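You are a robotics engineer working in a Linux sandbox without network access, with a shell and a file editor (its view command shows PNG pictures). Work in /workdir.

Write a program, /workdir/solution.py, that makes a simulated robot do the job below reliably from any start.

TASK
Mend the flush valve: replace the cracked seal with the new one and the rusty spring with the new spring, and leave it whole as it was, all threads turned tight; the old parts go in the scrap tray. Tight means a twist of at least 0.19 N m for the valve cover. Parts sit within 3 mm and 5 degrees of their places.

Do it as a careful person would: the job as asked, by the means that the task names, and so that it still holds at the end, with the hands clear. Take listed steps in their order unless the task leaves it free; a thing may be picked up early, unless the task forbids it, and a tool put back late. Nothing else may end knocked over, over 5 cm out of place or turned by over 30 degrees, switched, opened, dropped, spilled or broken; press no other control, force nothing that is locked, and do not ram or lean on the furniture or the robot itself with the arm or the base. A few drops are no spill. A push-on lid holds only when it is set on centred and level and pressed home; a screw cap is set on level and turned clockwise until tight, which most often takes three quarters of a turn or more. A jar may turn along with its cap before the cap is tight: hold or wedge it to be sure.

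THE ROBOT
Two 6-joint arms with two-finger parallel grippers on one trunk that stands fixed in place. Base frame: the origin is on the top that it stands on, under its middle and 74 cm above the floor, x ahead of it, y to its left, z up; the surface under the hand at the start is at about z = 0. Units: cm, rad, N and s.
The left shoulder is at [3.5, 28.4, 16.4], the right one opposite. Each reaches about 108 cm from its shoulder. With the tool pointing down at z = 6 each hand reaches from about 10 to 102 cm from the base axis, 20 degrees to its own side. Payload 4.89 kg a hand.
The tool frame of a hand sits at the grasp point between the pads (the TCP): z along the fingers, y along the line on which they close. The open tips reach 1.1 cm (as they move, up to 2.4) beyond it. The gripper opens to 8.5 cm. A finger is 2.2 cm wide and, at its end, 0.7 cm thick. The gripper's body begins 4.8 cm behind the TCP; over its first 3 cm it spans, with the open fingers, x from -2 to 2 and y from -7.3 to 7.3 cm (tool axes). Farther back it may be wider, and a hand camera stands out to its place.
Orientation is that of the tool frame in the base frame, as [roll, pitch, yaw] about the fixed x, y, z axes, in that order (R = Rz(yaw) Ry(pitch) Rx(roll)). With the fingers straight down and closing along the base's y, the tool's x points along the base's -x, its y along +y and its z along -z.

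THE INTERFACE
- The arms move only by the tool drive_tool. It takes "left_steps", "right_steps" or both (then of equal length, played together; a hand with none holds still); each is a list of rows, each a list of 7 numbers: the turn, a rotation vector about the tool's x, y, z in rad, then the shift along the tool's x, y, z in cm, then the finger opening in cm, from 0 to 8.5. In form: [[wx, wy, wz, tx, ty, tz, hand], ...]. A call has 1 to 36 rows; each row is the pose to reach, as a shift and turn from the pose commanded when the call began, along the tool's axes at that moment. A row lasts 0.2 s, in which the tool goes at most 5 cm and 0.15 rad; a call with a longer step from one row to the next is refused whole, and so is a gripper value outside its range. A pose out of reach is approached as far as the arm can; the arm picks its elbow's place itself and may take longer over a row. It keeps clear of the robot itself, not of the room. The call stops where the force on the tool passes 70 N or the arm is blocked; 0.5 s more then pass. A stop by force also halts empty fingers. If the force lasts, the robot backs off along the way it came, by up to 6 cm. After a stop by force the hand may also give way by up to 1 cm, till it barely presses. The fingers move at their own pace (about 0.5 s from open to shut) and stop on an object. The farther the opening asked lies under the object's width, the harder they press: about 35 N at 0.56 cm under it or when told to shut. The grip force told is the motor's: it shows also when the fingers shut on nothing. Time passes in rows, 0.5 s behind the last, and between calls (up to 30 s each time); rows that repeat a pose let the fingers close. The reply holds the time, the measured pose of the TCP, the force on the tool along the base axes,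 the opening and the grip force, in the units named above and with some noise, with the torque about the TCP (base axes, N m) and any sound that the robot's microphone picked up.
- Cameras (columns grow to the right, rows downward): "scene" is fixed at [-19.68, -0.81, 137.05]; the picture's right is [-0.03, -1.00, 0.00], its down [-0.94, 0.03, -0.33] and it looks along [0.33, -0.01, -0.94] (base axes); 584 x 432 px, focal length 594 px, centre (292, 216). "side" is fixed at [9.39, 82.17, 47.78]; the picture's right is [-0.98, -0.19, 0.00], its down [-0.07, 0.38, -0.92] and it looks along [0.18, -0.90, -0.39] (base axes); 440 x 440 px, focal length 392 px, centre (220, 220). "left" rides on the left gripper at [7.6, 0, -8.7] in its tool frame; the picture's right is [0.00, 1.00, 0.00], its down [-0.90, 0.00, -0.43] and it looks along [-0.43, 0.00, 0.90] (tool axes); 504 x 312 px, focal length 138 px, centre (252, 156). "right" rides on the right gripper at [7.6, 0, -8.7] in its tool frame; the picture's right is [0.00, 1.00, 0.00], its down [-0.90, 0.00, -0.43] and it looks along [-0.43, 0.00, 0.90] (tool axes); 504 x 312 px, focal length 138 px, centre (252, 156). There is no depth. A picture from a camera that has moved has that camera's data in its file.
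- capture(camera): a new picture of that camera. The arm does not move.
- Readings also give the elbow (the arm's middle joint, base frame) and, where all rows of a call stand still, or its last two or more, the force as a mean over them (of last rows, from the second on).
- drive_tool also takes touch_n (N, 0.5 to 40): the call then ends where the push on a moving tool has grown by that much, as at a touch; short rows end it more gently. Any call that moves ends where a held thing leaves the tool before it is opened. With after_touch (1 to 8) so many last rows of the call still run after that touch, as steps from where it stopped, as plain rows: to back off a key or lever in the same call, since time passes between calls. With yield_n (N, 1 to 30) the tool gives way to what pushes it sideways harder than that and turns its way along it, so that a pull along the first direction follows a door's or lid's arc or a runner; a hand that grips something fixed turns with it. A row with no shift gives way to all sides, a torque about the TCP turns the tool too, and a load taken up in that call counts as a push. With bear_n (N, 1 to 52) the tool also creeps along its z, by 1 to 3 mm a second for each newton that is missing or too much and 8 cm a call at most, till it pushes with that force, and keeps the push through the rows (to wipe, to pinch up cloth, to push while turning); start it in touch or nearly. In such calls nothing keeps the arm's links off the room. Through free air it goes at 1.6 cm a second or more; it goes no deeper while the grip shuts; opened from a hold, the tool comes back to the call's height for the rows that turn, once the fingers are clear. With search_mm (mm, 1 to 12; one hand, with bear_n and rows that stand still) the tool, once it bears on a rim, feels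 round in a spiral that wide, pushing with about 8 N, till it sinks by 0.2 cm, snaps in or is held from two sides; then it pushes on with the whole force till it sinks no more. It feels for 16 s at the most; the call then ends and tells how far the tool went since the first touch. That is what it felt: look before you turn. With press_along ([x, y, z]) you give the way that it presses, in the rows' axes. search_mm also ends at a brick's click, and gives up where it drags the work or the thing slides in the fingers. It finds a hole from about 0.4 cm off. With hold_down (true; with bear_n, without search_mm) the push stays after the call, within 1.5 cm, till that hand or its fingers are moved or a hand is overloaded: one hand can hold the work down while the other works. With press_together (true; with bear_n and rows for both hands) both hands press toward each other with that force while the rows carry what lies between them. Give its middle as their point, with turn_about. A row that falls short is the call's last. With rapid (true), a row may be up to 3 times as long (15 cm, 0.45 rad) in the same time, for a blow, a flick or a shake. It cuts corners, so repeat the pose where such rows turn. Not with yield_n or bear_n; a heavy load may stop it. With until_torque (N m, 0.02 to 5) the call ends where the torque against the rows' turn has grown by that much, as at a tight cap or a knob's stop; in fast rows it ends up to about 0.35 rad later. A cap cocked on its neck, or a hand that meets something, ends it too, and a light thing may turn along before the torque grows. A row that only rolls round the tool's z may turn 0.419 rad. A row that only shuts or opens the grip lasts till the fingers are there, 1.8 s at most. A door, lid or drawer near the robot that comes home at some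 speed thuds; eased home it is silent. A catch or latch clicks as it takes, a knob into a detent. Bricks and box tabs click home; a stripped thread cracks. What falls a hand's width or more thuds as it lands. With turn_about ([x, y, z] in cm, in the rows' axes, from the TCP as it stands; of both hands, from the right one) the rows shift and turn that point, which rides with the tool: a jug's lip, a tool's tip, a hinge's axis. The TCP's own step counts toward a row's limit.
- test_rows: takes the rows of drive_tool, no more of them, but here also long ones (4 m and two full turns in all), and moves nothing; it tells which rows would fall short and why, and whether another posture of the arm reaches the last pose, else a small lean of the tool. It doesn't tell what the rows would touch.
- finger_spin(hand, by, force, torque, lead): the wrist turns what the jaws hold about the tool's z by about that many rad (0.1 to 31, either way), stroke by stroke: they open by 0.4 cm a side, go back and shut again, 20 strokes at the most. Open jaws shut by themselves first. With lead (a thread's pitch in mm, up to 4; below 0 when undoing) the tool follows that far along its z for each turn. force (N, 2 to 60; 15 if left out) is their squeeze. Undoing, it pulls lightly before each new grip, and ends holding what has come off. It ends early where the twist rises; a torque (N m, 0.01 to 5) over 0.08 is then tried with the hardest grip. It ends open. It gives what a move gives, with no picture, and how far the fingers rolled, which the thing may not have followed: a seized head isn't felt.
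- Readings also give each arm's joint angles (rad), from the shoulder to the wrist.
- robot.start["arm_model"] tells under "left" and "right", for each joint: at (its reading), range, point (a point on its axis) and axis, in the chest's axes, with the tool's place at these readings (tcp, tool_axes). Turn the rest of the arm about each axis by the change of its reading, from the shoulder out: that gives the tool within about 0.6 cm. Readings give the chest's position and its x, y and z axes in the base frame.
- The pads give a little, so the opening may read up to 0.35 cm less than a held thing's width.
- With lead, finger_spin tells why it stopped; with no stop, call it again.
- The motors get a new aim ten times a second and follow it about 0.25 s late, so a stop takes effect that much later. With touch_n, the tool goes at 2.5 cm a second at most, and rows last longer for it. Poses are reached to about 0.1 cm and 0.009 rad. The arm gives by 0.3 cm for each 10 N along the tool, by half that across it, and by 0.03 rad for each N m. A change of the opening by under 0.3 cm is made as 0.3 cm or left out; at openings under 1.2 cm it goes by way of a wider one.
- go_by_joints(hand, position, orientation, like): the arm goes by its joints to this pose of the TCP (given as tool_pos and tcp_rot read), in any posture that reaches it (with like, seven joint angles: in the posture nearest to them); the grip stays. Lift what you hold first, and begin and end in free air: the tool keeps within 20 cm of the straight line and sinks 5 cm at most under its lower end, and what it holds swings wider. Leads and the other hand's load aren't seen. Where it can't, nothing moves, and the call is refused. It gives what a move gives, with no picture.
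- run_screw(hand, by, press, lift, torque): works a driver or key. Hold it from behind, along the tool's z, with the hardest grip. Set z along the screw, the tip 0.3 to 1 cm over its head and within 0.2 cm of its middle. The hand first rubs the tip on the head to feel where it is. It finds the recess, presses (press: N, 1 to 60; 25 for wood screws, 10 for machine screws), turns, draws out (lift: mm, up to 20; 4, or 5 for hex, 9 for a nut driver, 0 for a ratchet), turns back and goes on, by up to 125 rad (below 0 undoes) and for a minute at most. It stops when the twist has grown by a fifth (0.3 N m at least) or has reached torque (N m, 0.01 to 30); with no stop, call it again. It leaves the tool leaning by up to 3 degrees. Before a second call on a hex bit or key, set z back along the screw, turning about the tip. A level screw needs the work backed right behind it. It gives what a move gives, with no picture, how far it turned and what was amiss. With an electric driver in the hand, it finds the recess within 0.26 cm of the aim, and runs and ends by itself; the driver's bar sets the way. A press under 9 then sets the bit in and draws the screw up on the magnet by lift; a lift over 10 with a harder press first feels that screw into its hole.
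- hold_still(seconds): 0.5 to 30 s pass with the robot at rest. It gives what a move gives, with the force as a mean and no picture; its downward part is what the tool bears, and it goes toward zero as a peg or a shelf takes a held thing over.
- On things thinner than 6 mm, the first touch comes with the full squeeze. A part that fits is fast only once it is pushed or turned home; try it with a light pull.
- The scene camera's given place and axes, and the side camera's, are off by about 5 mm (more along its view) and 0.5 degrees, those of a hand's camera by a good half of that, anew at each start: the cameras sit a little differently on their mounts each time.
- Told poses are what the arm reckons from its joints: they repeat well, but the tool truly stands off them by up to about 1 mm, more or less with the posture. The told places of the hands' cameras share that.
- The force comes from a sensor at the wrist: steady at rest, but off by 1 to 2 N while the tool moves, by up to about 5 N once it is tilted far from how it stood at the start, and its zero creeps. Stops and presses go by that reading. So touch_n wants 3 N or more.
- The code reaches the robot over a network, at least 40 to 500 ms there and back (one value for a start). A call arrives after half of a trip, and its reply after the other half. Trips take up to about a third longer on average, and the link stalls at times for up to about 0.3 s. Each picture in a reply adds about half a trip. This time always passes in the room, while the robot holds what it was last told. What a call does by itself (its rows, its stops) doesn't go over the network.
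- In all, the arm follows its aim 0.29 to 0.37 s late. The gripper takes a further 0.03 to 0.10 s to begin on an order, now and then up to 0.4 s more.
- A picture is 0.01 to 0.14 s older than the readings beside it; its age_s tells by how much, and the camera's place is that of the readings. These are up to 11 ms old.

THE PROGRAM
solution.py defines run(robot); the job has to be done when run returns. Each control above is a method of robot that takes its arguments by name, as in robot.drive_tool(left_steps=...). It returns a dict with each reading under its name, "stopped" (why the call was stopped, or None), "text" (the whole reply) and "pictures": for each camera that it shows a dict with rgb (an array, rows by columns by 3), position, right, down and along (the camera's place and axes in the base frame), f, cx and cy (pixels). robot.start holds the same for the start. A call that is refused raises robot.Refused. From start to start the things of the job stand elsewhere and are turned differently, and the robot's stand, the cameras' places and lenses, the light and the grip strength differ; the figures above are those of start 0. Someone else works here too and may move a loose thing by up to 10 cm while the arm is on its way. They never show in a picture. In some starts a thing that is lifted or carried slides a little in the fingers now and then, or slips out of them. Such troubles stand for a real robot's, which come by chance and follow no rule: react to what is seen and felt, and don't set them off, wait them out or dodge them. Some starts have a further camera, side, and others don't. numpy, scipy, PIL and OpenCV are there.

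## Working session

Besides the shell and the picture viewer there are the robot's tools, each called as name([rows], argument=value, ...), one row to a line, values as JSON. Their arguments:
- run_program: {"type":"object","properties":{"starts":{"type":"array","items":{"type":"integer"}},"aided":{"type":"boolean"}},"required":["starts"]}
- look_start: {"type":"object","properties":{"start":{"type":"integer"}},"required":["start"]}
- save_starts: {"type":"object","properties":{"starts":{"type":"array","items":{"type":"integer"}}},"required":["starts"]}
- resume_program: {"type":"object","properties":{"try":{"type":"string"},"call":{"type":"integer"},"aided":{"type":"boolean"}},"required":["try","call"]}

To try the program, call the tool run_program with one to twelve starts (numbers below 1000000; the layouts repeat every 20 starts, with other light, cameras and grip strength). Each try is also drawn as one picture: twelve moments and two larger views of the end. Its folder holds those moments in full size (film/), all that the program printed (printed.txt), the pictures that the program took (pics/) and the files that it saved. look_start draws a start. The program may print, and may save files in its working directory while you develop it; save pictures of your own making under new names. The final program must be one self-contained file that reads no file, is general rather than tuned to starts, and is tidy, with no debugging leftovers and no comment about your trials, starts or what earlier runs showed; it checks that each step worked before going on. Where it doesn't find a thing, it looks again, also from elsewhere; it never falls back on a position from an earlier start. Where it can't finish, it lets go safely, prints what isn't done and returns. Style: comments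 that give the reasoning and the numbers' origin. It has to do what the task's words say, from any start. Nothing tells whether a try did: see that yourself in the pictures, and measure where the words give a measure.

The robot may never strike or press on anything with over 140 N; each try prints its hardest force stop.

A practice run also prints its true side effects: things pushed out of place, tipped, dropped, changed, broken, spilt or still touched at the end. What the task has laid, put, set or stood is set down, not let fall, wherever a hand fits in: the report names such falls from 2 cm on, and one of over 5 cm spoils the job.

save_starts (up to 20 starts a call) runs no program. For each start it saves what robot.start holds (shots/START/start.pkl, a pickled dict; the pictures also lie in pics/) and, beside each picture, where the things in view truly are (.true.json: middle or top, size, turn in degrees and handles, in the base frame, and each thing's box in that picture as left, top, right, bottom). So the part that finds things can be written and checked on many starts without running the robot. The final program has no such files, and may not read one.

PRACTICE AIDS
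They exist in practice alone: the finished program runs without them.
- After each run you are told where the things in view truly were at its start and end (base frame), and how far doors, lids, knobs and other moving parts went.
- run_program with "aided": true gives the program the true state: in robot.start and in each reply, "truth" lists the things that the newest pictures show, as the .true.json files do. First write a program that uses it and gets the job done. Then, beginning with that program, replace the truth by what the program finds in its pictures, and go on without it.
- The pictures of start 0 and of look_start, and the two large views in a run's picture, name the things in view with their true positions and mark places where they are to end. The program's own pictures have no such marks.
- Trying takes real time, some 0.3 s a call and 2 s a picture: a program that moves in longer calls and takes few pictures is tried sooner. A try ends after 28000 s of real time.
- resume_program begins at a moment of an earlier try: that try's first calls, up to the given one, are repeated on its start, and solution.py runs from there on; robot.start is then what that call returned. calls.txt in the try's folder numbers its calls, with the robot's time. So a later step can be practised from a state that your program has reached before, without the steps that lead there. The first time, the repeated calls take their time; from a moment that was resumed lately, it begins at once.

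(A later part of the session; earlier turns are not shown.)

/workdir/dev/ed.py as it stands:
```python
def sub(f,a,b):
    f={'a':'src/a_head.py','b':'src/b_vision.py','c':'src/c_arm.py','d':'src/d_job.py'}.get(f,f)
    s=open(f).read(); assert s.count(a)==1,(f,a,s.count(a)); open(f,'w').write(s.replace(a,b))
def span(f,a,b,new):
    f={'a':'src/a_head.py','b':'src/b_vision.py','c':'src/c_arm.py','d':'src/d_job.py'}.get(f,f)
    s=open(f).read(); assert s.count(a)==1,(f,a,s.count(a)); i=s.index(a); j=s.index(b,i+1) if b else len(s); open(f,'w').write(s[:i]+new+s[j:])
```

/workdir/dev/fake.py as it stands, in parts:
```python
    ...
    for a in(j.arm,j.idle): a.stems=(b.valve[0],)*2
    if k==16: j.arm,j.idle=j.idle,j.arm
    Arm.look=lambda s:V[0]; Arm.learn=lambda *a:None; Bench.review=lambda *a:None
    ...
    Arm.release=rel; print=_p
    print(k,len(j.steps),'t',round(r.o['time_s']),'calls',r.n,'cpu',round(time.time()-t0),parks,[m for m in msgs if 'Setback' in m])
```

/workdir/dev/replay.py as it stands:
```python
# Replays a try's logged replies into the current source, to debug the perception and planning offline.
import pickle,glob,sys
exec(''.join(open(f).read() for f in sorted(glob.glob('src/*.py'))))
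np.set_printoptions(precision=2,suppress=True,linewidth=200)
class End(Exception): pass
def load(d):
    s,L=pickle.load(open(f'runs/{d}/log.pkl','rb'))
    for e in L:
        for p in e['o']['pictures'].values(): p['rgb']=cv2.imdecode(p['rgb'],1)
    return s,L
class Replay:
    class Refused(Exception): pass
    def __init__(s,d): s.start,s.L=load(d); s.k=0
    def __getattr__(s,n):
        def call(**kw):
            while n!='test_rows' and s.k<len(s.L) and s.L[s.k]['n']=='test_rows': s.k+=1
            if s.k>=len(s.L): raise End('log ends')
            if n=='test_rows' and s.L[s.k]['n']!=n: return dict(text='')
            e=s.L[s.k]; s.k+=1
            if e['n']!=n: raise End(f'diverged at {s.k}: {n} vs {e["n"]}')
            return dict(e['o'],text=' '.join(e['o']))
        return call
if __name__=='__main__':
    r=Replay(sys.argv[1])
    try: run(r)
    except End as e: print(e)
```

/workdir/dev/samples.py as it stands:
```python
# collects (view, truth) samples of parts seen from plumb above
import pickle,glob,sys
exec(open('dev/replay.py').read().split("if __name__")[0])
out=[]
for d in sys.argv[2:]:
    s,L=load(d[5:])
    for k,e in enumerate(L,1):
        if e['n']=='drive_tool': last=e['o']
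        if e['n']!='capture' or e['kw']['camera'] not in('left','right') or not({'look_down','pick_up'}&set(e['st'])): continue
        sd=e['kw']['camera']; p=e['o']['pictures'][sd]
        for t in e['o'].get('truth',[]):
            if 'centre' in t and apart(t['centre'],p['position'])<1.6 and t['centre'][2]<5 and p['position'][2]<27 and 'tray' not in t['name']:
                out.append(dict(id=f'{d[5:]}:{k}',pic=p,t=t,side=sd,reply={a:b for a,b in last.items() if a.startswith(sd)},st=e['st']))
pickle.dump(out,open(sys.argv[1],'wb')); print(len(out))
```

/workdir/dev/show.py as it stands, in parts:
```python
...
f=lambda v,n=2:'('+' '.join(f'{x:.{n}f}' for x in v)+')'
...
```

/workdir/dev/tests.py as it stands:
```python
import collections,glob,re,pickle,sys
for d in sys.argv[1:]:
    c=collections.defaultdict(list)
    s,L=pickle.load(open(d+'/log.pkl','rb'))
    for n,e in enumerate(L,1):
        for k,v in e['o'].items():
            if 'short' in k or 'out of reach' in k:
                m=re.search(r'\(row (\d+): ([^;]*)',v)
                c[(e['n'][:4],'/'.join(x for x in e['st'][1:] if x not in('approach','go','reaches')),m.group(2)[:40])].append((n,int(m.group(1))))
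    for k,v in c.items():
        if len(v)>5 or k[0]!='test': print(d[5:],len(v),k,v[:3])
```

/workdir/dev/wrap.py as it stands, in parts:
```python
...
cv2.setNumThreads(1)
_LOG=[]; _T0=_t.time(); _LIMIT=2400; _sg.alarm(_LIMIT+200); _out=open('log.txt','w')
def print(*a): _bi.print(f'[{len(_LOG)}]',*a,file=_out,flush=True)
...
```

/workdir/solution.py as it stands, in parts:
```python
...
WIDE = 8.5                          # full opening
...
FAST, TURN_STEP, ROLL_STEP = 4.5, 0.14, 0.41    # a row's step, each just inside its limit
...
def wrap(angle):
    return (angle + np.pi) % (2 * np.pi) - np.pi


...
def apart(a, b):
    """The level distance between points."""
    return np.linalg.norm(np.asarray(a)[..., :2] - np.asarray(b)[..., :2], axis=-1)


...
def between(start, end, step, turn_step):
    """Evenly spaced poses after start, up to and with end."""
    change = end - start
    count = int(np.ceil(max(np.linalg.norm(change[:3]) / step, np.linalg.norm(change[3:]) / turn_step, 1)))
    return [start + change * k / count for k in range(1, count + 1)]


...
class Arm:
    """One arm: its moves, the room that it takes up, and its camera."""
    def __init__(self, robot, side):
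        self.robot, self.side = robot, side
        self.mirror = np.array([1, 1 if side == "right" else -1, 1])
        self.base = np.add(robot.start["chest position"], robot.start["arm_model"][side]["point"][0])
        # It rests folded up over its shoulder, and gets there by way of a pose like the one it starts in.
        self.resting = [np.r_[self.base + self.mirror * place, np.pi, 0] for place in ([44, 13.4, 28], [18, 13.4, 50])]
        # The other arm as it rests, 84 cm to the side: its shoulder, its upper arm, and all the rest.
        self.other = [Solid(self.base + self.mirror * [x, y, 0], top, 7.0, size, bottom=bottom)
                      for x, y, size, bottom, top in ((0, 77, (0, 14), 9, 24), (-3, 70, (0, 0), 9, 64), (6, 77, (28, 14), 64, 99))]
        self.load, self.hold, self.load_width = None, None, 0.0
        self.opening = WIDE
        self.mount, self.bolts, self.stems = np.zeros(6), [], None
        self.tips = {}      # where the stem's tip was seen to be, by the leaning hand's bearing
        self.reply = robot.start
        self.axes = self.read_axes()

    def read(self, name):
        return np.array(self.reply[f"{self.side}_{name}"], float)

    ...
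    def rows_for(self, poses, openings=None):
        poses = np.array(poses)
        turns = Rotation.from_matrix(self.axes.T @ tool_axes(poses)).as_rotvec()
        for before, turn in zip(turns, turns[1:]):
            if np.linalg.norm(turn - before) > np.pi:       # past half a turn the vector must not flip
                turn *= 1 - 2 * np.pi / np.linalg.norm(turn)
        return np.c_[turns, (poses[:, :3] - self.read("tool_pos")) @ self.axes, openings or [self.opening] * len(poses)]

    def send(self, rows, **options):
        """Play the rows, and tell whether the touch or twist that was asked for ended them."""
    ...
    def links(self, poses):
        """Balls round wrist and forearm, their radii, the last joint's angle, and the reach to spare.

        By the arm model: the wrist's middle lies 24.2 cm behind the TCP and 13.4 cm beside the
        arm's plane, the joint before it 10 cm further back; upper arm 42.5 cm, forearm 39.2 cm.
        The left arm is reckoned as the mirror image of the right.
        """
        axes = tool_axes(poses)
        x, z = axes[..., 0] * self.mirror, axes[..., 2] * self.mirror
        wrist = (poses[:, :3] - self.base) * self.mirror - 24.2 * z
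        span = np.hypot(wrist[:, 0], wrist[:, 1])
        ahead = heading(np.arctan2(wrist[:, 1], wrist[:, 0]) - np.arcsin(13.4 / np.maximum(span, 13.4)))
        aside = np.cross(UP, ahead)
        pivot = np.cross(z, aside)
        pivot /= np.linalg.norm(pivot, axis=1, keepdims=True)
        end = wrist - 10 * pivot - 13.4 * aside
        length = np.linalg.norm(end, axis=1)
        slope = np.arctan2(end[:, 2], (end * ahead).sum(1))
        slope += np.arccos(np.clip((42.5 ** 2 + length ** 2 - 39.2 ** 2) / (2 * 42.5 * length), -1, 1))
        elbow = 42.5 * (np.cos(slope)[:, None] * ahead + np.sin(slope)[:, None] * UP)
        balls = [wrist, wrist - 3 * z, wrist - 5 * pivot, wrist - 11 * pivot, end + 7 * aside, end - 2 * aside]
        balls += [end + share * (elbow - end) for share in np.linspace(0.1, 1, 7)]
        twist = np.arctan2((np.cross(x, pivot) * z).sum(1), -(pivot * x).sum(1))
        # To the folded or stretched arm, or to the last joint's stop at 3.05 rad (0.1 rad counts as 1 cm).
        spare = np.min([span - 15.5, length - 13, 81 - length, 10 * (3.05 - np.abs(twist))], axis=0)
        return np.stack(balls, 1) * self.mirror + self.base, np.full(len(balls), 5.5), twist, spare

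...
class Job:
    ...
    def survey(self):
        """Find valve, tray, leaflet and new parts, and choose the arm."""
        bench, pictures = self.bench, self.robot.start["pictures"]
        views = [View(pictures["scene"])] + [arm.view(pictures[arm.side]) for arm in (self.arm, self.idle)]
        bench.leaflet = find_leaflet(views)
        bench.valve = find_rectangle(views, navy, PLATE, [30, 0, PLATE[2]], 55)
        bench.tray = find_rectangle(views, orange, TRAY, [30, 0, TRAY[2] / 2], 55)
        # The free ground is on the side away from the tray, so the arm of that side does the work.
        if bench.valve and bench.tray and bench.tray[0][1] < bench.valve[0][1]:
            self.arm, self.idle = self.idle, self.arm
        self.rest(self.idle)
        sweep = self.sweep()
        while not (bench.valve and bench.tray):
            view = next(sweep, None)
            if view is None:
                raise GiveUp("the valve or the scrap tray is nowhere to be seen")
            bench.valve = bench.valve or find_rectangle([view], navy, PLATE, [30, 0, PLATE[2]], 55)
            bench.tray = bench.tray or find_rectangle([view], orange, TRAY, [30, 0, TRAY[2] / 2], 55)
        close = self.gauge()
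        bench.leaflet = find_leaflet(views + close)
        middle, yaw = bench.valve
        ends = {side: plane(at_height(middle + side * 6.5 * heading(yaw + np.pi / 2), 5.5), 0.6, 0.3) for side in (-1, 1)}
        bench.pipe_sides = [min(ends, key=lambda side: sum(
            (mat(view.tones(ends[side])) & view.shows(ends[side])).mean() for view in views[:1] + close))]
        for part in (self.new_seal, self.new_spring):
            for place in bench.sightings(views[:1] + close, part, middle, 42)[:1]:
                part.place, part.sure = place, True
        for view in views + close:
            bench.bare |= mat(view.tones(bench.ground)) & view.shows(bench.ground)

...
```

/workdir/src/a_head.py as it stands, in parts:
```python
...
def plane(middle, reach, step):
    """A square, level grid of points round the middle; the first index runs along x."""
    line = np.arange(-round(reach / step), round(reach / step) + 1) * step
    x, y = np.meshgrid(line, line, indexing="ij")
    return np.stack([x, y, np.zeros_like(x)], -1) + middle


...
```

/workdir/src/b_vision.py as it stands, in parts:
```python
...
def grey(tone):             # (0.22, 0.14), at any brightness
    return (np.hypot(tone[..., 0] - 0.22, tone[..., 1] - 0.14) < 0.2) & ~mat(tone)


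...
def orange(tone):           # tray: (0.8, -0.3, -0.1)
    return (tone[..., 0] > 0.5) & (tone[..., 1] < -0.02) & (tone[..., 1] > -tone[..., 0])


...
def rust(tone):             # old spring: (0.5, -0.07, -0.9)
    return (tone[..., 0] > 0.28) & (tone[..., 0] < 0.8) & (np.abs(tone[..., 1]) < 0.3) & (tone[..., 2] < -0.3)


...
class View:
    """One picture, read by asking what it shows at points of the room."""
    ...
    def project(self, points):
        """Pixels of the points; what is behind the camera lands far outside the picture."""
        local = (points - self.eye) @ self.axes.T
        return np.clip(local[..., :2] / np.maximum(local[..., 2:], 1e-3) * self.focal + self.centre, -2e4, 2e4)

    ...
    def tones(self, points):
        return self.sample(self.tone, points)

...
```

View /workdir/pics/m.png

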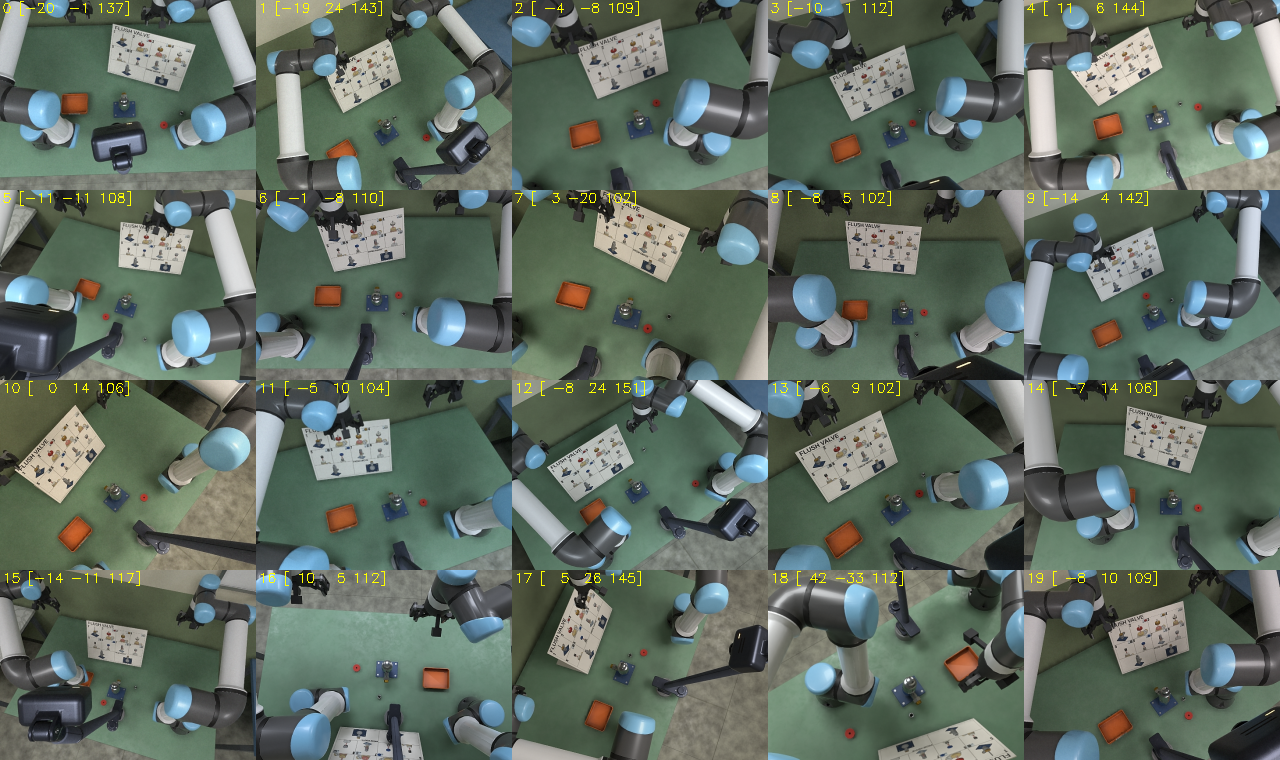

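```bash
cd /workdir && python - <<'E'
exec(open('dev/ed.py').read())
span('c','        # To the folded or stretched arm,','        return np.stack(balls, 1)','''        # To the folded or stretched arm, to the last joint's stop at 3.05 rad (0.1 rad counts as 1 cm), and to
        # where a wall may be: ahead of where the hands start, or behind the arm as it rests.
        rear = elbow[:, 0] + np.minimum(13.8 * aside[:, 0], 0)
        spare = np.min([span - 15.5, length - 13, 81 - length, 10 * (3.05 - np.abs(twist)),
                        55 - wrist[:, 0], rear + (23.5 if self.wall_behind else 99)], axis=0)
''')
sub('c','''        self.opening = WIDE
''','''        self.opening = WIDE
        self.wall_behind = True
''')
sub('d','''        # The free ground is on the side away''','''        # No camera sees what the elbows would meet, but the leaflet is propped up on the bench's wall side.
        self.arm.wall_behind = self.idle.wall_behind = not bench.leaflet or bench.leaflet[0][0] < self.arm.base[0]
        # The free ground is on the side away''')
sub('dev/fake.py',"    if k==16: j.arm","    j.arm.wall_behind=j.idle.wall_behind=not b.leaflet or b.leaflet[0][0]<6\n    if k==16: j.arm")
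sub('dev/fake.py',"print(k,len(j.steps),","print(k,j.arm.wall_behind,len(j.steps),")
E
timeout 900 python dev/fake.py $(seq 0 19) | cut -c1-250
cat > dev/x4.py <<'E'

# dev only: lets go of chosen parts in mid-carry, to exercise the recovery
_PLAN={(10,-21):[('rusty spring',0),('new spring',0)],(10,-23):[('valve cover',0)],(35,-27):[('push button',0),('push button',1)],
       (20,-23):[('cracked seal',0),('strainer',1)],(10,10):[('valve cover',1)],(24,-17):[('spring retainer',0),('new seal',0),('piston',1)]}
_move=Arm.move; _cnt={}
def _mv(self,*poses,**kw):
    T={t['name']:t for t in self.robot.start['truth']}; plan=_PLAN.get(tuple(np.round(T['new seal']['centre'][:2]).astype(int)),[])
    if self.load and _sys._getframe(1).f_code.co_name=='approach' and apart(poses[0],poses[-1])>8:
        n=_cnt[self.load.name]=_cnt.get(self.load.name,-1)+1
        if (self.load.name,n) in plan:
            mid=0.5*poses[0]+0.5*poses[-2]; _move(self,poses[0]); start=self.pose; start[3]=mid[3]-wrap(mid[3]-start[3])
            path=between(start,mid,2.5,TURN_STEP)+between(mid,poses[-2],2.5,TURN_STEP)[:2]; self.opening=WIDE; print('DROP',self.load.name,np.round(mid,1))
            self.send(self.rows_for(path,[0]*(len(path)-3)+[WIDE]*3))
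    return _move(self,*poses,**kw)
Arm.move=_mv
E
sed -i 's/_LIMIT=2400/_LIMIT=1300/' dev/wrap.py; cat src/*.py dev/x4.py dev/wrap.py > solution.py
```

```text
0 False 0 t 415 calls 171 cpu 2 [[19, -14], [40, 22], [28, 12], [16, 13], [26, -12]] []
1 False 0 t 416 calls 168 cpu 2 [[22, -19], [33, -27], [20, 8], [34, 7], [39, -15]] []
2 False 0 t 439 calls 171 cpu 2 [[18, -2], [36, -41], [33, -3], [26, -29], [39, -18]] []
3 False 0 t 450 calls 171 cpu 3 [[27, 2], [34, -43], [18, 3], [31, -21], [16, -25]] []
4 False 0 t 412 calls 168 cpu 2 [[16, -14], [37, -17], [28, 12], [16, 13], [35, -3]] []
5 False 0 t 411 calls 168 cpu 2 [[19, -14], [34, -12], [28, 12], [36, 7], [25, -22]] []
6 False 0 t 413 calls 168 cpu 2 [[29, 7], [34, -26], [16, 8], [34, -13], [33, -3]] []
7 False 0 t 423 calls 168 cpu 3 [[18, 3], [40, 0], [27, 3], [34, -22], [37, -32]] []
8 False 0 t 414 calls 168 cpu 2 [[29, 12], [35, -15], [16, 13], [37, 6], [38, 15]] []
9 False 0 t 414 calls 168 cpu 2 [[18, -2], [38, -39], [33, -3], [38, -26], [39, -7]] []
10 False 0 t 423 calls 168 cpu 2 [[24, -19], [37, -21], [20, 8], [34, 7], [15, 16]] []
11 False 0 t 413 calls 168 cpu 2 [[17, 8], [41, -23], [33, 7], [16, -16], [40, 11]] []
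12 False 0 t 449 calls 178 cpu 3 [[24, -9], [32, -20], [20, 18], [29, 18], [16, -8]] ["Setback: the left arm can't look where it should."]
13 False 0 t 429 calls 168 cpu 2 [[29, -22], [37, -40], [28, 2], [19, 3], [33, -6]] []
14 False 0 t 423 calls 171 cpu 2 [[29, -7], [27, -21], [28, 17], [19, 18], [35, 14]] []
15 False 0 t 430 calls 171 cpu 2 [[24, 17], [24, -20], [16, 18], [29, -5], [15, -10]] []
16 True 0 t 431 calls 177 cpu 3 [[39, 2], [41, 16], [30, -8], [17, -7], [17, 17], [21, -8]] []
17 False 0 t 425 calls 171 cpu 2 [[17, 13], [32, -21], [33, 12], [26, 13], [41, 20]] []
18 False 0 t 432 calls 169 cpu 2 [[18, -2], [27, -31], [33, -3], [40, 2], [16, 10]] []
19 False 0 t 409 calls 168 cpu 3 [[29, -3], [28, -32], [20, -2], [36, -9], [38, 1]] []
```

run_program(starts=[20,21,22,24,25,26,14,16,33,35,37,38], aided=true)

```text
start 20: the program ran to its end; ended at 262 s after 134 calls; force stops 0; side effects: fv spring old was dropped, not set down; picture: runs/018_start20/film.png
truly, at the start (base frame, cm): new seal middle [9.9, -20.9, 0.5], turned 164.0 degrees; new spring middle [16.2, -30.9, 1.0], turned -36.0 degrees; valve cover middle [19.3, 0.0, 11.5], turned -90.0 degrees; push button middle [19.3, 0.0, 17.6], turned -90.0 degrees; scrap top [22.8, 27.0, 0.4], turned -90.0 degrees; leaflet middle [44.5, -13.8, 13.3], turned -108.0 degrees
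truly, at the end (base frame, cm): new seal middle [9.9, -20.9, 0.5], turned 164.0 degrees; piston middle [19.3, 0.0, 10.2], turned -90.0 degrees; strainer middle [19.3, 0.0, 11.5], turned -90.0 degrees; new spring middle [16.2, -30.9, 1.0], turned -36.0 degrees; spring retainer middle [28.0, 12.0, 0.5], turned -104.0 degrees; valve cover middle [40.8, 22.1, 4.2], turned 107.0 degrees; push button middle [19.1, -14.1, 1.2], turned -90.0 degrees; rusty spring middle [24.9, 11.8, 1.0], turned -120.0 degrees; scrap top [22.8, 27.0, 0.4], turned -90.0 degrees
real 209 cpu 4 ['[128] Setback: the rusty spring found nothing to rest on.']

start 21: the program ran to its end; ended at 1156 s after 679 calls; force stops 0; side effects: none; picture: runs/018_start21/film.png
truly, at the start (base frame, cm): new seal middle [10.0, -22.8, 0.5], turned 114.0 degrees; new spring middle [29.9, -14.7, 1.0], turned 59.0 degrees; valve cover middle [24.3, -5.0, 11.5], turned -90.0 degrees; push button middle [24.3, -5.0, 17.6], turned -90.0 degrees; scrap top [27.8, 22.0, 0.4], turned -90.0 degrees; leaflet middle [58.8, -12.0, 13.3], turned -91.0 degrees; scrap tray middle [27.8, 22.0, 1.5], turned -90.0 degrees
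truly, at the end (base frame, cm): new spring middle [24.3, -5.0, 13.0], turned 174.0 degrees; valve cover middle [24.3, -5.0, 11.5], turned 88.0 degrees; push button middle [24.3, -5.0, 17.6], turned -89.0 degrees; cracked seal middle [27.5, 23.0, 0.9], turned -179.0 degrees; rusty spring middle [27.7, 18.2, 1.4], turned -134.0 degrees; scrap top [27.8, 22.0, 0.4], turned -90.0 degrees
real 1111 cpu 13 ['[675] The valve is mended.']

start 22: the program ran to its end; ended at 135 s after 78 calls; force stops 0; side effects: none; picture: runs/018_start22/film.png
truly, at the start (base frame, cm): new seal middle [34.9, -26.9, 0.5], turned 67.0 degrees; new spring middle [22.5, -40.6, 1.0], turned 78.0 degrees; valve cover middle [24.3, -15.0, 11.5], turned -90.0 degrees; push button middle [24.3, -15.0, 17.6], turned -90.0 degrees; scrap top [27.8, 12.0, 0.4], turned -90.0 degrees; leaflet middle [58.0, -16.8, 13.3], turned -82.0 degrees
truly, at the end (base frame, cm): new seal middle [34.9, -26.9, 0.5], turned 67.0 degrees; new spring middle [22.5, -40.6, 1.0], turned 78.0 degrees; valve cover middle [24.3, -15.0, 11.5], turned -90.0 degrees; push button middle [38.6, 3.8, 1.2], turned -73.0 degrees; scrap top [27.8, 12.0, 0.4], turned -90.0 degrees
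real 94 cpu 3 ['[72] Setback: the push button found nothing to rest on.']

start 24: the program ran to its end; ended at 289 s after 157 calls; force stops 0; side effects: fv seal old was dropped, not set down; picture: runs/018_start24/film.png
truly, at the start (base frame, cm): new seal middle [20.3, -23.4, 0.5], turned 17.0 degrees; new spring middle [24.5, -14.3, 1.0], turned 16.0 degrees; valve cover middle [19.3, 0.0, 11.5], turned -90.0 degrees; push button middle [19.3, 0.0, 17.6], turned -90.0 degrees; scrap top [22.8, 27.0, 0.4], turned -90.0 degrees; leaflet middle [50.6, 12.2, 13.3], turned -74.0 degrees
truly, at the end (base frame, cm): new seal middle [20.3, -23.4, 0.5], turned 17.0 degrees; piston middle [35.0, -6.0, 0.7], turned -105.0 degrees; strainer middle [30.1, 12.0, 0.6], turned -29.0 degrees; new spring middle [24.5, -14.3, 1.0], turned 16.0 degrees; spring retainer middle [21.1, 13.1, 0.5], turned -136.0 degrees; valve cover middle [37.0, -18.9, 4.2], turned 78.0 degrees; push button middle [16.0, -13.9, 1.2], turned -90.0 degrees; cracked seal middle [8.6, -9.6, 0.5], turned -12.0 degrees; rusty spring middle [22.8, 31.1, 1.4], turned -76.0 degrees; scrap top [22.8, 27.1, 0.4], turned -90.0 degrees; scrap tray middle [22.8, 27.1, 1.5], turned -90.0 degrees; leaflet middle [50.6, 12.2, 13.3], turned -74.0 degrees
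real 255 cpu 5 ['[145] Setback: the left arm finds no clear way.']

start 25: the program ran to its end; ended at 600 s after 332 calls; force stops 0; side effects: none; picture: runs/018_start25/film.png
truly, at the start (base frame, cm): new seal middle [10.3, 9.6, 0.5], turned -32.0 degrees; new spring middle [5.0, -16.3, 1.0], turned -67.0 degrees; valve cover middle [19.3, 0.0, 11.5], turned -90.0 degrees; push button middle [19.3, 0.0, 17.6], turned -90.0 degrees; scrap top [22.8, 27.0, 0.4], turned -90.0 degrees; leaflet middle [58.6, -4.7, 13.3], turned -79.0 degrees
truly, at the end (base frame, cm): new seal middle [19.3, 0.1, 9.0], turned 59.0 degrees; piston middle [19.4, 0.0, 10.2], turned -90.0 degrees; strainer middle [19.3, 0.1, 11.5], turned -91.0 degrees; new spring middle [19.3, 0.1, 13.0], turned 35.0 degrees; spring retainer middle [19.3, 0.0, 14.5], turned -87.0 degrees; valve cover middle [26.8, -6.0, 4.2], turned 94.0 degrees; push button middle [19.0, -14.0, 1.2], turned -90.0 degrees; cracked seal middle [22.5, 29.0, 0.9], turned 135.0 degrees; rusty spring middle [22.7, 23.4, 1.4], turned -105.0 degrees; scrap top [22.8, 27.0, 0.4], turned -90.0 degrees
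real 495 cpu 7 ['[328] Not done: the valve cover to the stem, the push button to the stem, the rusty spring to the tray, the cracked seal to the tray']

start 26: the program ran to its end; ended at 233 s after 119 calls; force stops 0; side effects: none; picture: runs/018_start26/film.png
truly, at the start (base frame, cm): new seal middle [23.6, -16.8, 0.5], turned -63.0 degrees; new spring middle [13.3, -19.3, 1.0], turned 30.0 degrees; valve cover middle [19.3, -5.0, 11.5], turned -90.0 degrees; push button middle [19.3, -5.0, 17.6], turned -90.0 degrees; scrap top [22.8, 22.0, 0.4], turned -90.0 degrees; leaflet middle [51.2, 1.3, 13.3], turned -78.0 degrees; scrap tray middle [22.8, 22.0, 1.5], turned -90.0 degrees
truly, at the end (base frame, cm): new seal middle [23.6, -16.8, 0.5], turned -63.0 degrees; piston middle [19.3, -5.0, 10.2], turned -90.0 degrees; strainer middle [19.4, -5.0, 11.5], turned -91.0 degrees; new spring middle [13.3, -19.3, 1.0], turned 30.0 degrees; spring retainer middle [20.8, 11.4, 0.5], turned -4.0 degrees; valve cover middle [34.2, -26.0, 4.2], turned 64.0 degrees; push button middle [29.0, 7.1, 1.2], turned -90.0 degrees; cracked seal middle [19.3, -5.0, 9.0], turned -90.0 degrees; rusty spring middle [19.4, -5.0, 13.0], turned -90.0 degrees; scrap top [22.8, 22.0, 0.4], turned -90.0 degrees
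real 175 cpu 4 ['[113] Setback: the spring retainer found nothing to rest on.']

start 14: the program ran to its end; ended at 1001 s after 635 calls; force stops 0; side effects: none; picture: runs/018_start14/film.png
truly, at the start (base frame, cm): new seal middle [18.7, -9.9, 0.5], turned 37.0 degrees; new spring middle [9.0, -3.5, 1.0], turned 73.0 degrees; valve cover middle [19.3, 5.0, 11.5], turned -90.0 degrees; push button middle [19.3, 5.0, 17.6], turned -90.0 degrees; scrap top [22.8, 32.0, 0.4], turned -90.0 degrees; leaflet middle [54.4, 10.6, 13.3], turned -106.0 degrees
truly, at the end (base frame, cm): valve cover middle [19.3, 5.0, 11.5], turned 84.0 degrees; push button middle [19.3, 5.0, 17.6], turned -106.0 degrees; cracked seal middle [23.7, 30.1, 2.3], turned 136.0 degrees; rusty spring middle [23.3, 35.9, 1.4], turned 18.0 degrees; scrap top [22.8, 32.0, 0.4], turned -90.0 degrees; scrap tray middle [22.8, 32.0, 1.5], turned -90.0 degrees; leaflet middle [54.4, 10.6, 13.3], turned -106.0 degrees
real 847 cpu 14 ['[635] Setback: the right arm finds no clear way.']

start 16: the program ran to its end; ended at 759 s after 408 calls; force stops 0; side effects: none; picture: runs/018_start16/film.png
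truly, at the start (base frame, cm): new seal middle [25.6, 21.9, 0.5], turned -78.0 degrees; new spring middle [10.5, 8.3, 1.0], turned 60.0 degrees; valve cover middle [25.7, 5.0, 11.5], turned 90.0 degrees; push button middle [25.7, 5.0, 17.6], turned 90.0 degrees; scrap top [22.2, -22.0, 0.4], turned 90.0 degrees
truly, at the end (base frame, cm): valve cover middle [25.7, 5.0, 11.5], turned -72.0 degrees; push button middle [25.7, 5.0, 17.6], turned 90.0 degrees; cracked seal middle [21.8, -23.3, 0.9], turned 45.0 degrees; rusty spring middle [22.1, -18.5, 1.4], turned -76.0 degrees; scrap top [22.2, -22.0, 0.4], turned 90.0 degrees
real 622 cpu 9 ['[404] The valve is mended.']

start 33: the program ran to its end; ended at 1750 s after 1050 calls; force stops 0; side effects: none; picture: runs/018_start33/film.png
truly, at the start (base frame, cm): new seal middle [19.6, -25.0, 0.5], turned 27.0 degrees; new spring middle [26.4, -33.4, 1.0], turned 118.0 degrees; valve cover middle [19.3, -10.0, 11.5], turned -90.0 degrees; push button middle [19.3, -10.0, 17.6], turned -90.0 degrees; scrap top [22.8, 17.0, 0.4], turned -90.0 degrees; leaflet middle [51.7, -7.2, 13.3], turned -93.0 degrees
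truly, at the end (base frame, cm): new seal middle [19.4, -10.0, 9.0], turned -139.0 degrees; new spring middle [19.4, -9.9, 13.0], turned -151.0 degrees; valve cover middle [19.3, -10.0, 11.5], turned 94.0 degrees; push button middle [19.3, -10.0, 17.6], turned -105.0 degrees; cracked seal middle [22.9, 17.9, 0.9], turned 135.0 degrees; rusty spring middle [22.8, 13.2, 1.4], turned 180.0 degrees; scrap top [22.8, 17.0, 0.4], turned -90.0 degrees
CRASH
real 1301 cpu 22 ['']

start 35: the program ran to its end; ended at 1075 s after 762 calls; force stops 0; side effects: none; picture: runs/018_start35/film.png
truly, at the start (base frame, cm): new seal middle [5.0, 11.4, 0.5], turned 12.0 degrees; new spring middle [21.3, -7.3, 1.0], turned -84.0 degrees; valve cover middle [14.3, 5.0, 11.5], turned -90.0 degrees; push button middle [14.3, 5.0, 17.6], turned -90.0 degrees; scrap top [17.8, 32.0, 0.4], turned -90.0 degrees
truly, at the end (base frame, cm): valve cover middle [14.3, 5.0, 11.5], turned 63.0 degrees; push button middle [14.3, 5.0, 17.6], turned -119.0 degrees; cracked seal middle [18.2, 31.4, 0.9], turned -15.0 degrees; rusty spring middle [17.9, 36.1, 1.4], turned -60.0 degrees; scrap top [17.9, 31.9, 0.4], turned -90.0 degrees
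real 889 cpu 16 ['[758] The valve is mended.']

start 37: the program ran to its end; ended at 887 s after 743 calls; force stops 0; side effects: none; picture: runs/018_start37/film.png
truly, at the start (base frame, cm): new seal middle [18.2, -14.9, 0.5], turned 16.0 degrees; new spring middle [24.8, -10.5, 1.0], turned 25.0 degrees; valve cover middle [24.3, 0.0, 11.5], turned -90.0 degrees; push button middle [24.3, 0.0, 17.6], turned -90.0 degrees; scrap top [27.8, 27.0, 0.4], turned -90.0 degrees; leaflet middle [54.0, -12.1, 13.3], turned -87.0 degrees
truly, at the end (base frame, cm): valve cover middle [24.3, 0.0, 11.5], turned 78.0 degrees; push button middle [24.3, 0.0, 17.6], turned -60.0 degrees; cracked seal middle [28.1, 30.4, 0.9], turned -46.0 degrees; rusty spring middle [27.6, 23.5, 1.4], turned -134.0 degrees; scrap top [27.8, 27.0, 0.4], turned -90.0 degrees
real 772 cpu 15 ['[739] The valve is mended.']

start 38: the program ran to its end; ended at 1161 s after 1000 calls; force stops 0; side effects: none; picture: runs/018_start38/film.png
truly, at the start (base frame, cm): new seal middle [25.6, -45.2, 0.5], turned -71.0 degrees; new spring middle [33.6, -19.9, 1.0], turned -167.0 degrees; valve cover middle [24.3, -15.0, 11.5], turned -90.0 degrees; push button middle [24.3, -15.0, 17.6], turned -90.0 degrees; scrap top [27.8, 12.0, 0.4], turned -90.0 degrees; leaflet middle [52.6, -21.5, 13.3], turned -106.0 degrees
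truly, at the end (base frame, cm): new seal middle [24.3, -15.0, 9.0], turned 125.0 degrees; new spring middle [24.4, -15.0, 13.0], turned 72.0 degrees; valve cover middle [24.3, -15.0, 11.5], turned 93.0 degrees; push button middle [24.3, -15.0, 17.6], turned -86.0 degrees; cracked seal middle [27.6, 11.7, 0.9], turned -99.0 degrees; rusty spring middle [27.7, 7.8, 1.4], turned -161.0 degrees; scrap top [27.8, 12.0, 0.4], turned -90.0 degrees
real 970 cpu 21 ['[996] The valve is mended.']
```

```bash
cd /workdir; grep -H "Setback\|DROP\|Giving\|mended\|Error" runs/018_start*/log.txt | cut -c10-200 | sed 's/log.txt://'; python dev/tests.py runs/018*
```

```text
start14/[388] Setback: the left hand has no room to grip the rusty spring.
start14/[467] Setback: the rusty spring is nowhere to be seen.
start14/[551] Setback: something is in the way under the cracked seal.
start14/[554] Setback: the cracked seal has slipped out of the fingers.
start14/[602] Setback: the left hand has no room to grip the cracked seal.
start14/[634] The valve is mended.
start14/[635] Setback: the right arm finds no clear way.
start16/[330] Setback: the rusty spring isn't where it was.
start16/[353] Setback: the rusty spring isn't where it was.
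start16/[404] The valve is mended.
start20/[81] DROP rusty spring [26.4 14.8 19.1 -2.1  0.7]
start20/[88] Setback: the rusty spring found nothing to rest on.
start20/[92] Setback: the rusty spring found nothing to rest on.
start20/[96] Setback: the rusty spring found nothing to rest on.
start20/[100] Setback: the rusty spring found nothing to rest on.
start20/[104] Setback: the rusty spring found nothing to rest on.
start20/[108] Setback: the rusty spring found nothing to rest on.
start20/[112] Setback: the rusty spring found nothing to rest on.
start20/[116] Setback: the rusty spring found nothing to rest on.
start20/[120] Setback: the rusty spring found nothing to rest on.
start20/[124] Setback: the rusty spring found nothing to rest on.
start20/[124] Giving up: the rusty spring can't be brought to the tray.
start20/[128] Setback: the rusty spring found nothing to rest on.
start21/[59] DROP valve cover [ 29.7 -15.5  33.8  -0.3   0. ]
start21/[276] Setback: the valve cover doesn't go down the stem.
start21/[496] Setback: the rusty spring is nowhere to be seen.
start21/[631] Setback: the rusty spring is nowhere to be seen.
start21/[666] Setback: the hand met something on its way down to the cracked seal.
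start21/[675] The valve is mended.
start22/[29] DROP push button [21.2 -8.5 25.6  2.1 -0. ]
start22/[32] Setback: the push button found nothing to rest on.
start22/[36] Setback: the push button found nothing to rest on.
start22/[40] Setback: the push button found nothing to rest on.
start22/[44] Setback: the push button found nothing to rest on.
start22/[48] Setback: the push button found nothing to rest on.
start22/[52] Setback: the push button found nothing to rest on.
start22/[56] Setback: the push button found nothing to rest on.
start22/[60] Setback: the push button found nothing to rest on.
start22/[64] Setback: the push button found nothing to rest on.
start22/[68] Setback: the push button found nothing to rest on.
start22/[68] Giving up: the push button can't be brought to the bench.
start22/[72] Setback: the push button found nothing to rest on.
start24/[138] DROP cracked seal [19.5  8.3 25.7  1.2  0.7]
start24/[145] Setback: a move was refused: 9.51 is not a number from 0 to 8.5.
start24/[145] Setback: a move was refused: 9.51 is not a number from 0 to 8.5.
start24/[145] Setback: a move was refused: 9.51 is not a number from 0 to 8.5.
start24/[145] Setback: a move was refused: 9.51 is not a number from 0 to 8.5.
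start24/[145] Setback: a move was refused: 9.51 is not a number from 0 to 8.5.
start24/[145] Setback: a move was refused: 9.51 is not a number from 0 to 8.5.
start24/[145] Setback: a move was refused: 9.51 is not a number from 0 to 8.5.
start24/[145] Setback: a move was refused: 9.51 is not a number from 0 to 8.5.
start24/[145] Setback: a move was refused: 9.51 is not a number from 0 to 8.5.
start24/[145] Setback: a move was refused: 9.51 is not a number from 0 to 8.5.
start24/[145] Giving up: the cracked seal can't be brought to the tray.
start24/[145] Setback: a move was refused: 9.51 is not a number from 0 to 8.5.
start24/[145] Setback: the left arm finds no clear way.
start25/[244] DROP valve cover [26.6 -6.  33.7 -1.8 -0. ]
start25/[256] Setback: the fingers shut to 2.6 cm, so they haven't got the valve cover.
start25/[264] Setback: the fingers shut to 2.4 cm, so they haven't got the valve cover.
start25/[272] Setback: the fingers shut to 2.4 cm, so they haven't got the valve cover.
start25/[280] Setback: the fingers shut to 2.4 cm, so they haven't got the valve cover.
start25/[288] Setback: the fingers shut to 2.4 cm, so they haven't got the valve cover.
start25/[296] Setback: the fingers shut to 2.4 cm, so they haven't got the valve cover.
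start25/[304] Setback: the fingers shut to 2.4 cm, so they haven't got the valve cover.
start25/[312] Setback: the fingers shut to 2.4 cm, so they haven't got the valve cover.
start25/[320] Setback: the fingers shut to 2.4 cm, so they haven't got the valve cover.
start25/[328] Setback: the fingers shut to 2.4 cm, so they haven't got the valve cover.
start25/[328] Giving up: the valve cover can't be brought to the stem.
start26/[70] DROP spring retainer [17.7  2.1 25.8 -1.6  0.7]
start26/[73] Setback: the spring retainer found nothing to rest on.
start26/[77] Setback: the spring retainer found nothing to rest on.
start26/[81] Setback: the spring retainer found nothing to rest on.
start26/[85] Setback: the spring retainer found nothing to rest on.
start26/[89] Setback: the spring retainer found nothing to rest on.
start26/[93] Setback: the spring retainer found nothing to rest on.
start26/[97] Setback: the spring retainer found nothing to rest on.
start26/[101] Setback: the spring retainer found nothing to rest on.
start26/[105] Setback: the spring retainer found nothing to rest on.
start26/[109] Setback: the spring retainer found nothing to rest on.
start26/[109] Giving up: the spring retainer can't be brought to the bench.
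start26/[113] Setback: the spring retainer found nothing to rest on.
start33/[242] Setback: the fingers shut to 0.0 cm, so they haven't got the valve cover.
start33/[433] Setback: the rusty spring is nowhere to be seen.
start33/[572] Setback: the rusty spring is nowhere to be seen.
start33/[595] Setback: the rusty spring isn't where it was.
start33/[690] Setback: the rusty spring is nowhere to be seen.
start33/[773] Setback: the rusty spring is nowhere to be seen.
start33/[868] Setback: the rusty spring is nowhere to be seen.
start33/[963] Setback: the rusty spring is nowhere to be seen.
start33/    if _t.time()-_T0>_LIMIT: raise RuntimeError('watchdog')
start33/RuntimeError: watchdog
start35/[255] Setback: the spring retainer isn't where it was.
start35/[491] Setback: the rusty spring is nowhere to be seen.
start35/[520] Setback: the rusty spring isn't where it was.
start35/[619] Setback: the rusty spring is nowhere to be seen.
start35/[639] Setback: the rusty spring isn't where it was.
start35/[758] The valve is mended.
start37/[439] Setback: the rusty spring is nowhere to be seen.
start37/[535] Setback: the rusty spring is nowhere to be seen.
start37/[627] Setback: the rusty spring is nowhere to be seen.
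start37/[718] Setback: the cracked seal is nowhere to be seen.
start37/[739] The valve is mended.
start38/[440] Setback: the rusty spring is nowhere to be seen.
start38/[527] Setback: the rusty spring is nowhere to be seen.
start38/[646] Setback: the rusty spring is nowhere to be seen.
start38/[737] Setback: the rusty spring isn't where it was.
start38/[848] Setback: the rusty spring is nowhere to be seen.
start38/[966] Setback: something is in the way under the cracked seal.
start38/[996] The valve is mended.
018_start14 16 ('test', 'attempt/locate/look_down', "the arm would meet the robot's body") [(330, 3), (331, 2), (332, 3)]
018_start35 35 ('test', 'attempt/locate/look_down', "the arm would meet the robot's body") [(367, 3), (368, 3), (369, 3)]
018_start37 26 ('test', 'attempt/locate/look_down', "the arm would meet the robot's body") [(342, 2), (343, 2), (344, 6)]
```

```bash
cd /workdir && python dev/samples.py dev/samples2.pkl runs/018_start{14,16,21,33,35,37,38}; cat > /tmp/tr.py <<'E'
exec(open('dev/replay.py').read().split("if __name__")[0])
S=[s for s in pickle.load(open('dev/samples2.pkl','rb')) if s['t']['name'] in('rusty spring',)]
seen={}; 
for s in S: seen.setdefault(s['id'].split(':')[0],s)
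cols=[]
for s in seen.values():
    v=View(s['pic']); G=plane(np.array(s['t']['centre']),7,7/88)[:176,:176]
    im=cv2.remap(s['pic']['rgb'],np.float32(v.project(G)),None,cv2.INTER_CUBIC)[...,::-1].copy(); T=v.tones(G)
    m=np.uint8(np.stack([grey(T),rust(T),orange(T)],-1))*255
    r=apart(G,s['t']['centre']); f=lambda k:np.round(np.median(T[k],0),2)
    print(s['id'],f(r<0.5),f((r>0.6)&(r<0.9)),f((r>1.2)&(r<1.6)),f((r>2.2)&(r<2.6)))
    cols.append(np.vstack([im,m,np.repeat(np.uint8(np.clip(T[...,:1]*250,0,255)),3,-1),np.repeat(np.uint8(np.clip((T[...,:1]+T[...,2:]+1.5)*100,0,255)),3,-1)]))
cv2.imwrite('pics/m.png',np.hstack(cols))
E
python /tmp/tr.py; python dev/show.py 018_start21 250 280 cover | cut -c1-260 | head -24
```

```text
153
018_start14:348 [ 0.61  0.01 -1.05] [ 0.69 -0.11 -0.52] [ 0.77 -0.22 -0.3 ] [ 0.78 -0.23 -0.28]
018_start16:314 [ 0.63 -0.01 -1.21] [ 0.72 -0.13 -0.7 ] [ 0.78 -0.22 -0.28] [ 0.81 -0.26 -0.27]
018_start21:398 [ 0.62  0.04 -1.23] [ 0.7  -0.09 -0.73] [ 0.79 -0.2  -0.31] [ 0.81 -0.24 -0.22]
018_start33:331 [ 0.65 -0.04 -1.22] [ 0.72 -0.14 -0.72] [ 0.8  -0.26 -0.47] [ 0.82 -0.28 -0.39]
018_start35:373 [ 0.86 -0.2  -1.57] [ 0.81 -0.28 -1.19] [ 0.86 -0.4  -0.94] [ 0.88 -0.46 -0.87]
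018_start37:337 [ 0.67 -0.06 -1.26] [ 0.72 -0.13 -0.73] [ 0.78 -0.19 -0.36] [ 0.8  -0.23 -0.29]
018_start38:318 [ 0.69 -0.05 -1.41] [ 0.71 -0.11 -0.64] [ 0.77 -0.2  -0.32] [ 0.81 -0.26 -0.24]
250 481s _mv/move  (24.38 -4.89 25.64) y-1.05 F(-0.7 0.4 -1.1) T(-0.08 -0.12 -0.02) g 5.58 36.1   valve cov(24.4 -4.9 23.2)-14
251 482s settle/set_fingers  (24.39 -4.89 25.66) y-1.05 F(-0.8 0.1 -1.6) T(-0.04 -0.12 -0.01) g 5.58 36.0   valve cov(24.4 -4.9 23.2)-14
252 485s _mv/move touch_n=6 (24.32 -4.88 21.61) y-1.05 F(-0.7 0.2 -1.2) T(-0.07 -0.09 -0.01) g 5.58 35.8 STOP row 11: touch  valve cov(24.3 -4.9 19.2)-14
253 502s fit_cover/thread_on bear_n=7 search_mm=5 (24.34 -4.68 21.45) y-1.11 F(-6.4 1.8 3.4) T(0.02 0.28 -0.03) g 5.44 33.1  {'the right tool went since the first touch': [0.02, 0.2, -0.13]} valve cov(24.4 -4.8 19.2)-12
254 503s thread_on/plumb touch_n=7 (24.37 -4.79 21.42) y-1.11 F(-3.7 0.2 0.4) T(-0.13 0.14 -0.01) g 5.44 32.6 STOP row 2: touch  valve cov(24.4 -4.8 19.2)-12
255 505s thread_on/plumb touch_n=7 (24.33 -4.75 21.43) y-1.11 F(-4.0 0.2 0.5) T(-0.15 0.13 -0.01) g 5.44 32.8 STOP row 2: touch  valve cov(24.4 -4.8 19.2)-12
256 506s thread_on/plumb touch_n=15 (24.34 -4.77 21.79) y-1.11 F(-6.0 0.4 -4.4) T(-0.12 0.26 -0.02) g 5.44 33.4   valve cov(24.4 -4.8 19.5)-12
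257 507s _mv/move touch_n=6 (24.31 -4.75 21.43) y-1.11 F(-3.9 0.0 0.4) T(-0.11 0.20 -0.01) g 5.44 33.1 STOP row 3: touch  valve cov(24.4 -4.8 19.2)-12
258 525s fit_cover/thread_on bear_n=7 search_mm=5 (23.94 -4.66 21.27) y-1.15 F(2.2 1.4 5.0) T(0.06 -0.18 0.00) g 5.44 32.6  {'the right tool went since the first touch': [-0.42, 0.08, -0.13]} valve cov(24.0 -4.8 19.2)-14
259 526s thread_on/plumb touch_n=7 (23.99 -4.65 21.31) y-1.15 F(3.1 1.2 0.1) T(0.02 -0.27 -0.02) g 5.44 33.2 STOP row 2: touch  valve cov(24.1 -4.7 19.2)-14
260 527s thread_on/plumb touch_n=7 (24.00 -4.59 21.32) y-1.15 F(2.5 0.9 -1.5) T(-0.05 -0.28 -0.01) g 5.44 32.8 STOP row 3: touch  valve cov(24.1 -4.7 19.2)-14
261 529s thread_on/plumb touch_n=15 (23.93 -4.65 21.76) y-1.15 F(5.9 2.6 -5.1) T(0.15 -0.41 0.01) g 5.44 33.7   valve cov(24.0 -4.8 19.6)-14
262 530s _mv/move touch_n=6 (23.95 -4.67 21.38) y-1.15 F(2.4 0.5 -0.5) T(0.04 -0.16 0.00) g 5.44 33.2 STOP row 3: touch  valve cov(24.0 -4.8 19.2)-14
263 548s fit_cover/thread_on bear_n=7 search_mm=5 (24.08 -4.82 21.18) y-1.18 F(3.9 -2.6 2.8) T(-0.15 -0.28 -0.01) g 5.44 32.7  {'the right tool went since the first touch': [0.15, -0.12, -0.17]} valve cov(24.2 -4.9 19.1)-16
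264 549s thread_on/plumb touch_n=7 (24.05 -4.78 21.19) y-1.19 F(2.9 0.6 -0.4) T(-0.07 -0.20 0.00) g 5.44 32.9 STOP row 2: touch  valve cov(24.1 -4.9 19.2)-16
265 550s thread_on/plumb touch_n=7 (24.04 -4.75 21.18) y-1.19 F(3.0 0.2 -0.2) T(0.03 -0.28 0.00) g 5.44 32.7 STOP row 2: touch  valve cov(24.1 -4.9 19.2)-17
266 552s thread_on/plumb touch_n=15 (24.07 -4.75 21.62) y-1.19 F(6.5 0.2 -4.6) T(-0.02 -0.45 0.00) g 5.44 33.4   valve cov(24.1 -4.9 19.6)-17
267 553s _mv/move touch_n=6 (24.07 -4.79 21.16) y-1.19 F(2.6 0.2 1.1) T(0.06 -0.27 0.01) g 5.44 33.0 STOP row 3: touch  valve cov(24.1 -4.9 19.2)-17
268 570s fit_cover/thread_on bear_n=7 search_mm=5 (24.34 -4.72 21.08) y-1.23 F(-2.2 -1.2 5.7) T(-0.09 0.03 0.00) g 5.44 32.4  {'the right tool went since the first touch': [0.24, 0.05, -0.06]} valve cov(24.4 -4.8 19.2)-19
269 572s thread_on/plumb touch_n=7 (24.36 -4.69 21.03) y-1.23 F(-1.1 0.4 -1.3) T(-0.02 -0.13 -0.01) g 5.44 33.6 STOP row 3: touch  valve cov(24.4 -4.8 19.2)-19
270 573s thread_on/plumb touch_n=7 (24.32 -4.68 21.03) y-1.23 F(-0.6 0.7 -1.4) T(-0.08 -0.08 0.00) g 5.44 32.8 STOP row 3: touch  valve cov(24.4 -4.8 19.2)-19
271 574s thread_on/plumb touch_n=15 (24.33 -4.70 21.61) y-1.23 F(-1.9 -0.5 -2.6) T(-0.02 -0.07 -0.03) g 5.44 33.0   valve cov(24.4 -4.8 19.7)-19
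272 576s _mv/move touch_n=6 (24.31 -4.66 21.04) y-1.23 F(-0.9 0.5 0.1) T(0.00 -0.09 -0.01) g 5.44 32.5 STOP row 3: touch  valve cov(24.4 -4.8 19.2)-19
273 582s fit_cover/thread_on bear_n=7 search_mm=5 (24.19 -5.19 21.05) y-1.24 F(-0.9 0.2 -1.6) T(-0.07 -0.09 -0.02) g 5.44 33.1 STOP row 2: it sank and bears again, or is held from two sides {'the right tool went since the first touch': [-0.13, -0.52, 0.03]} va
```

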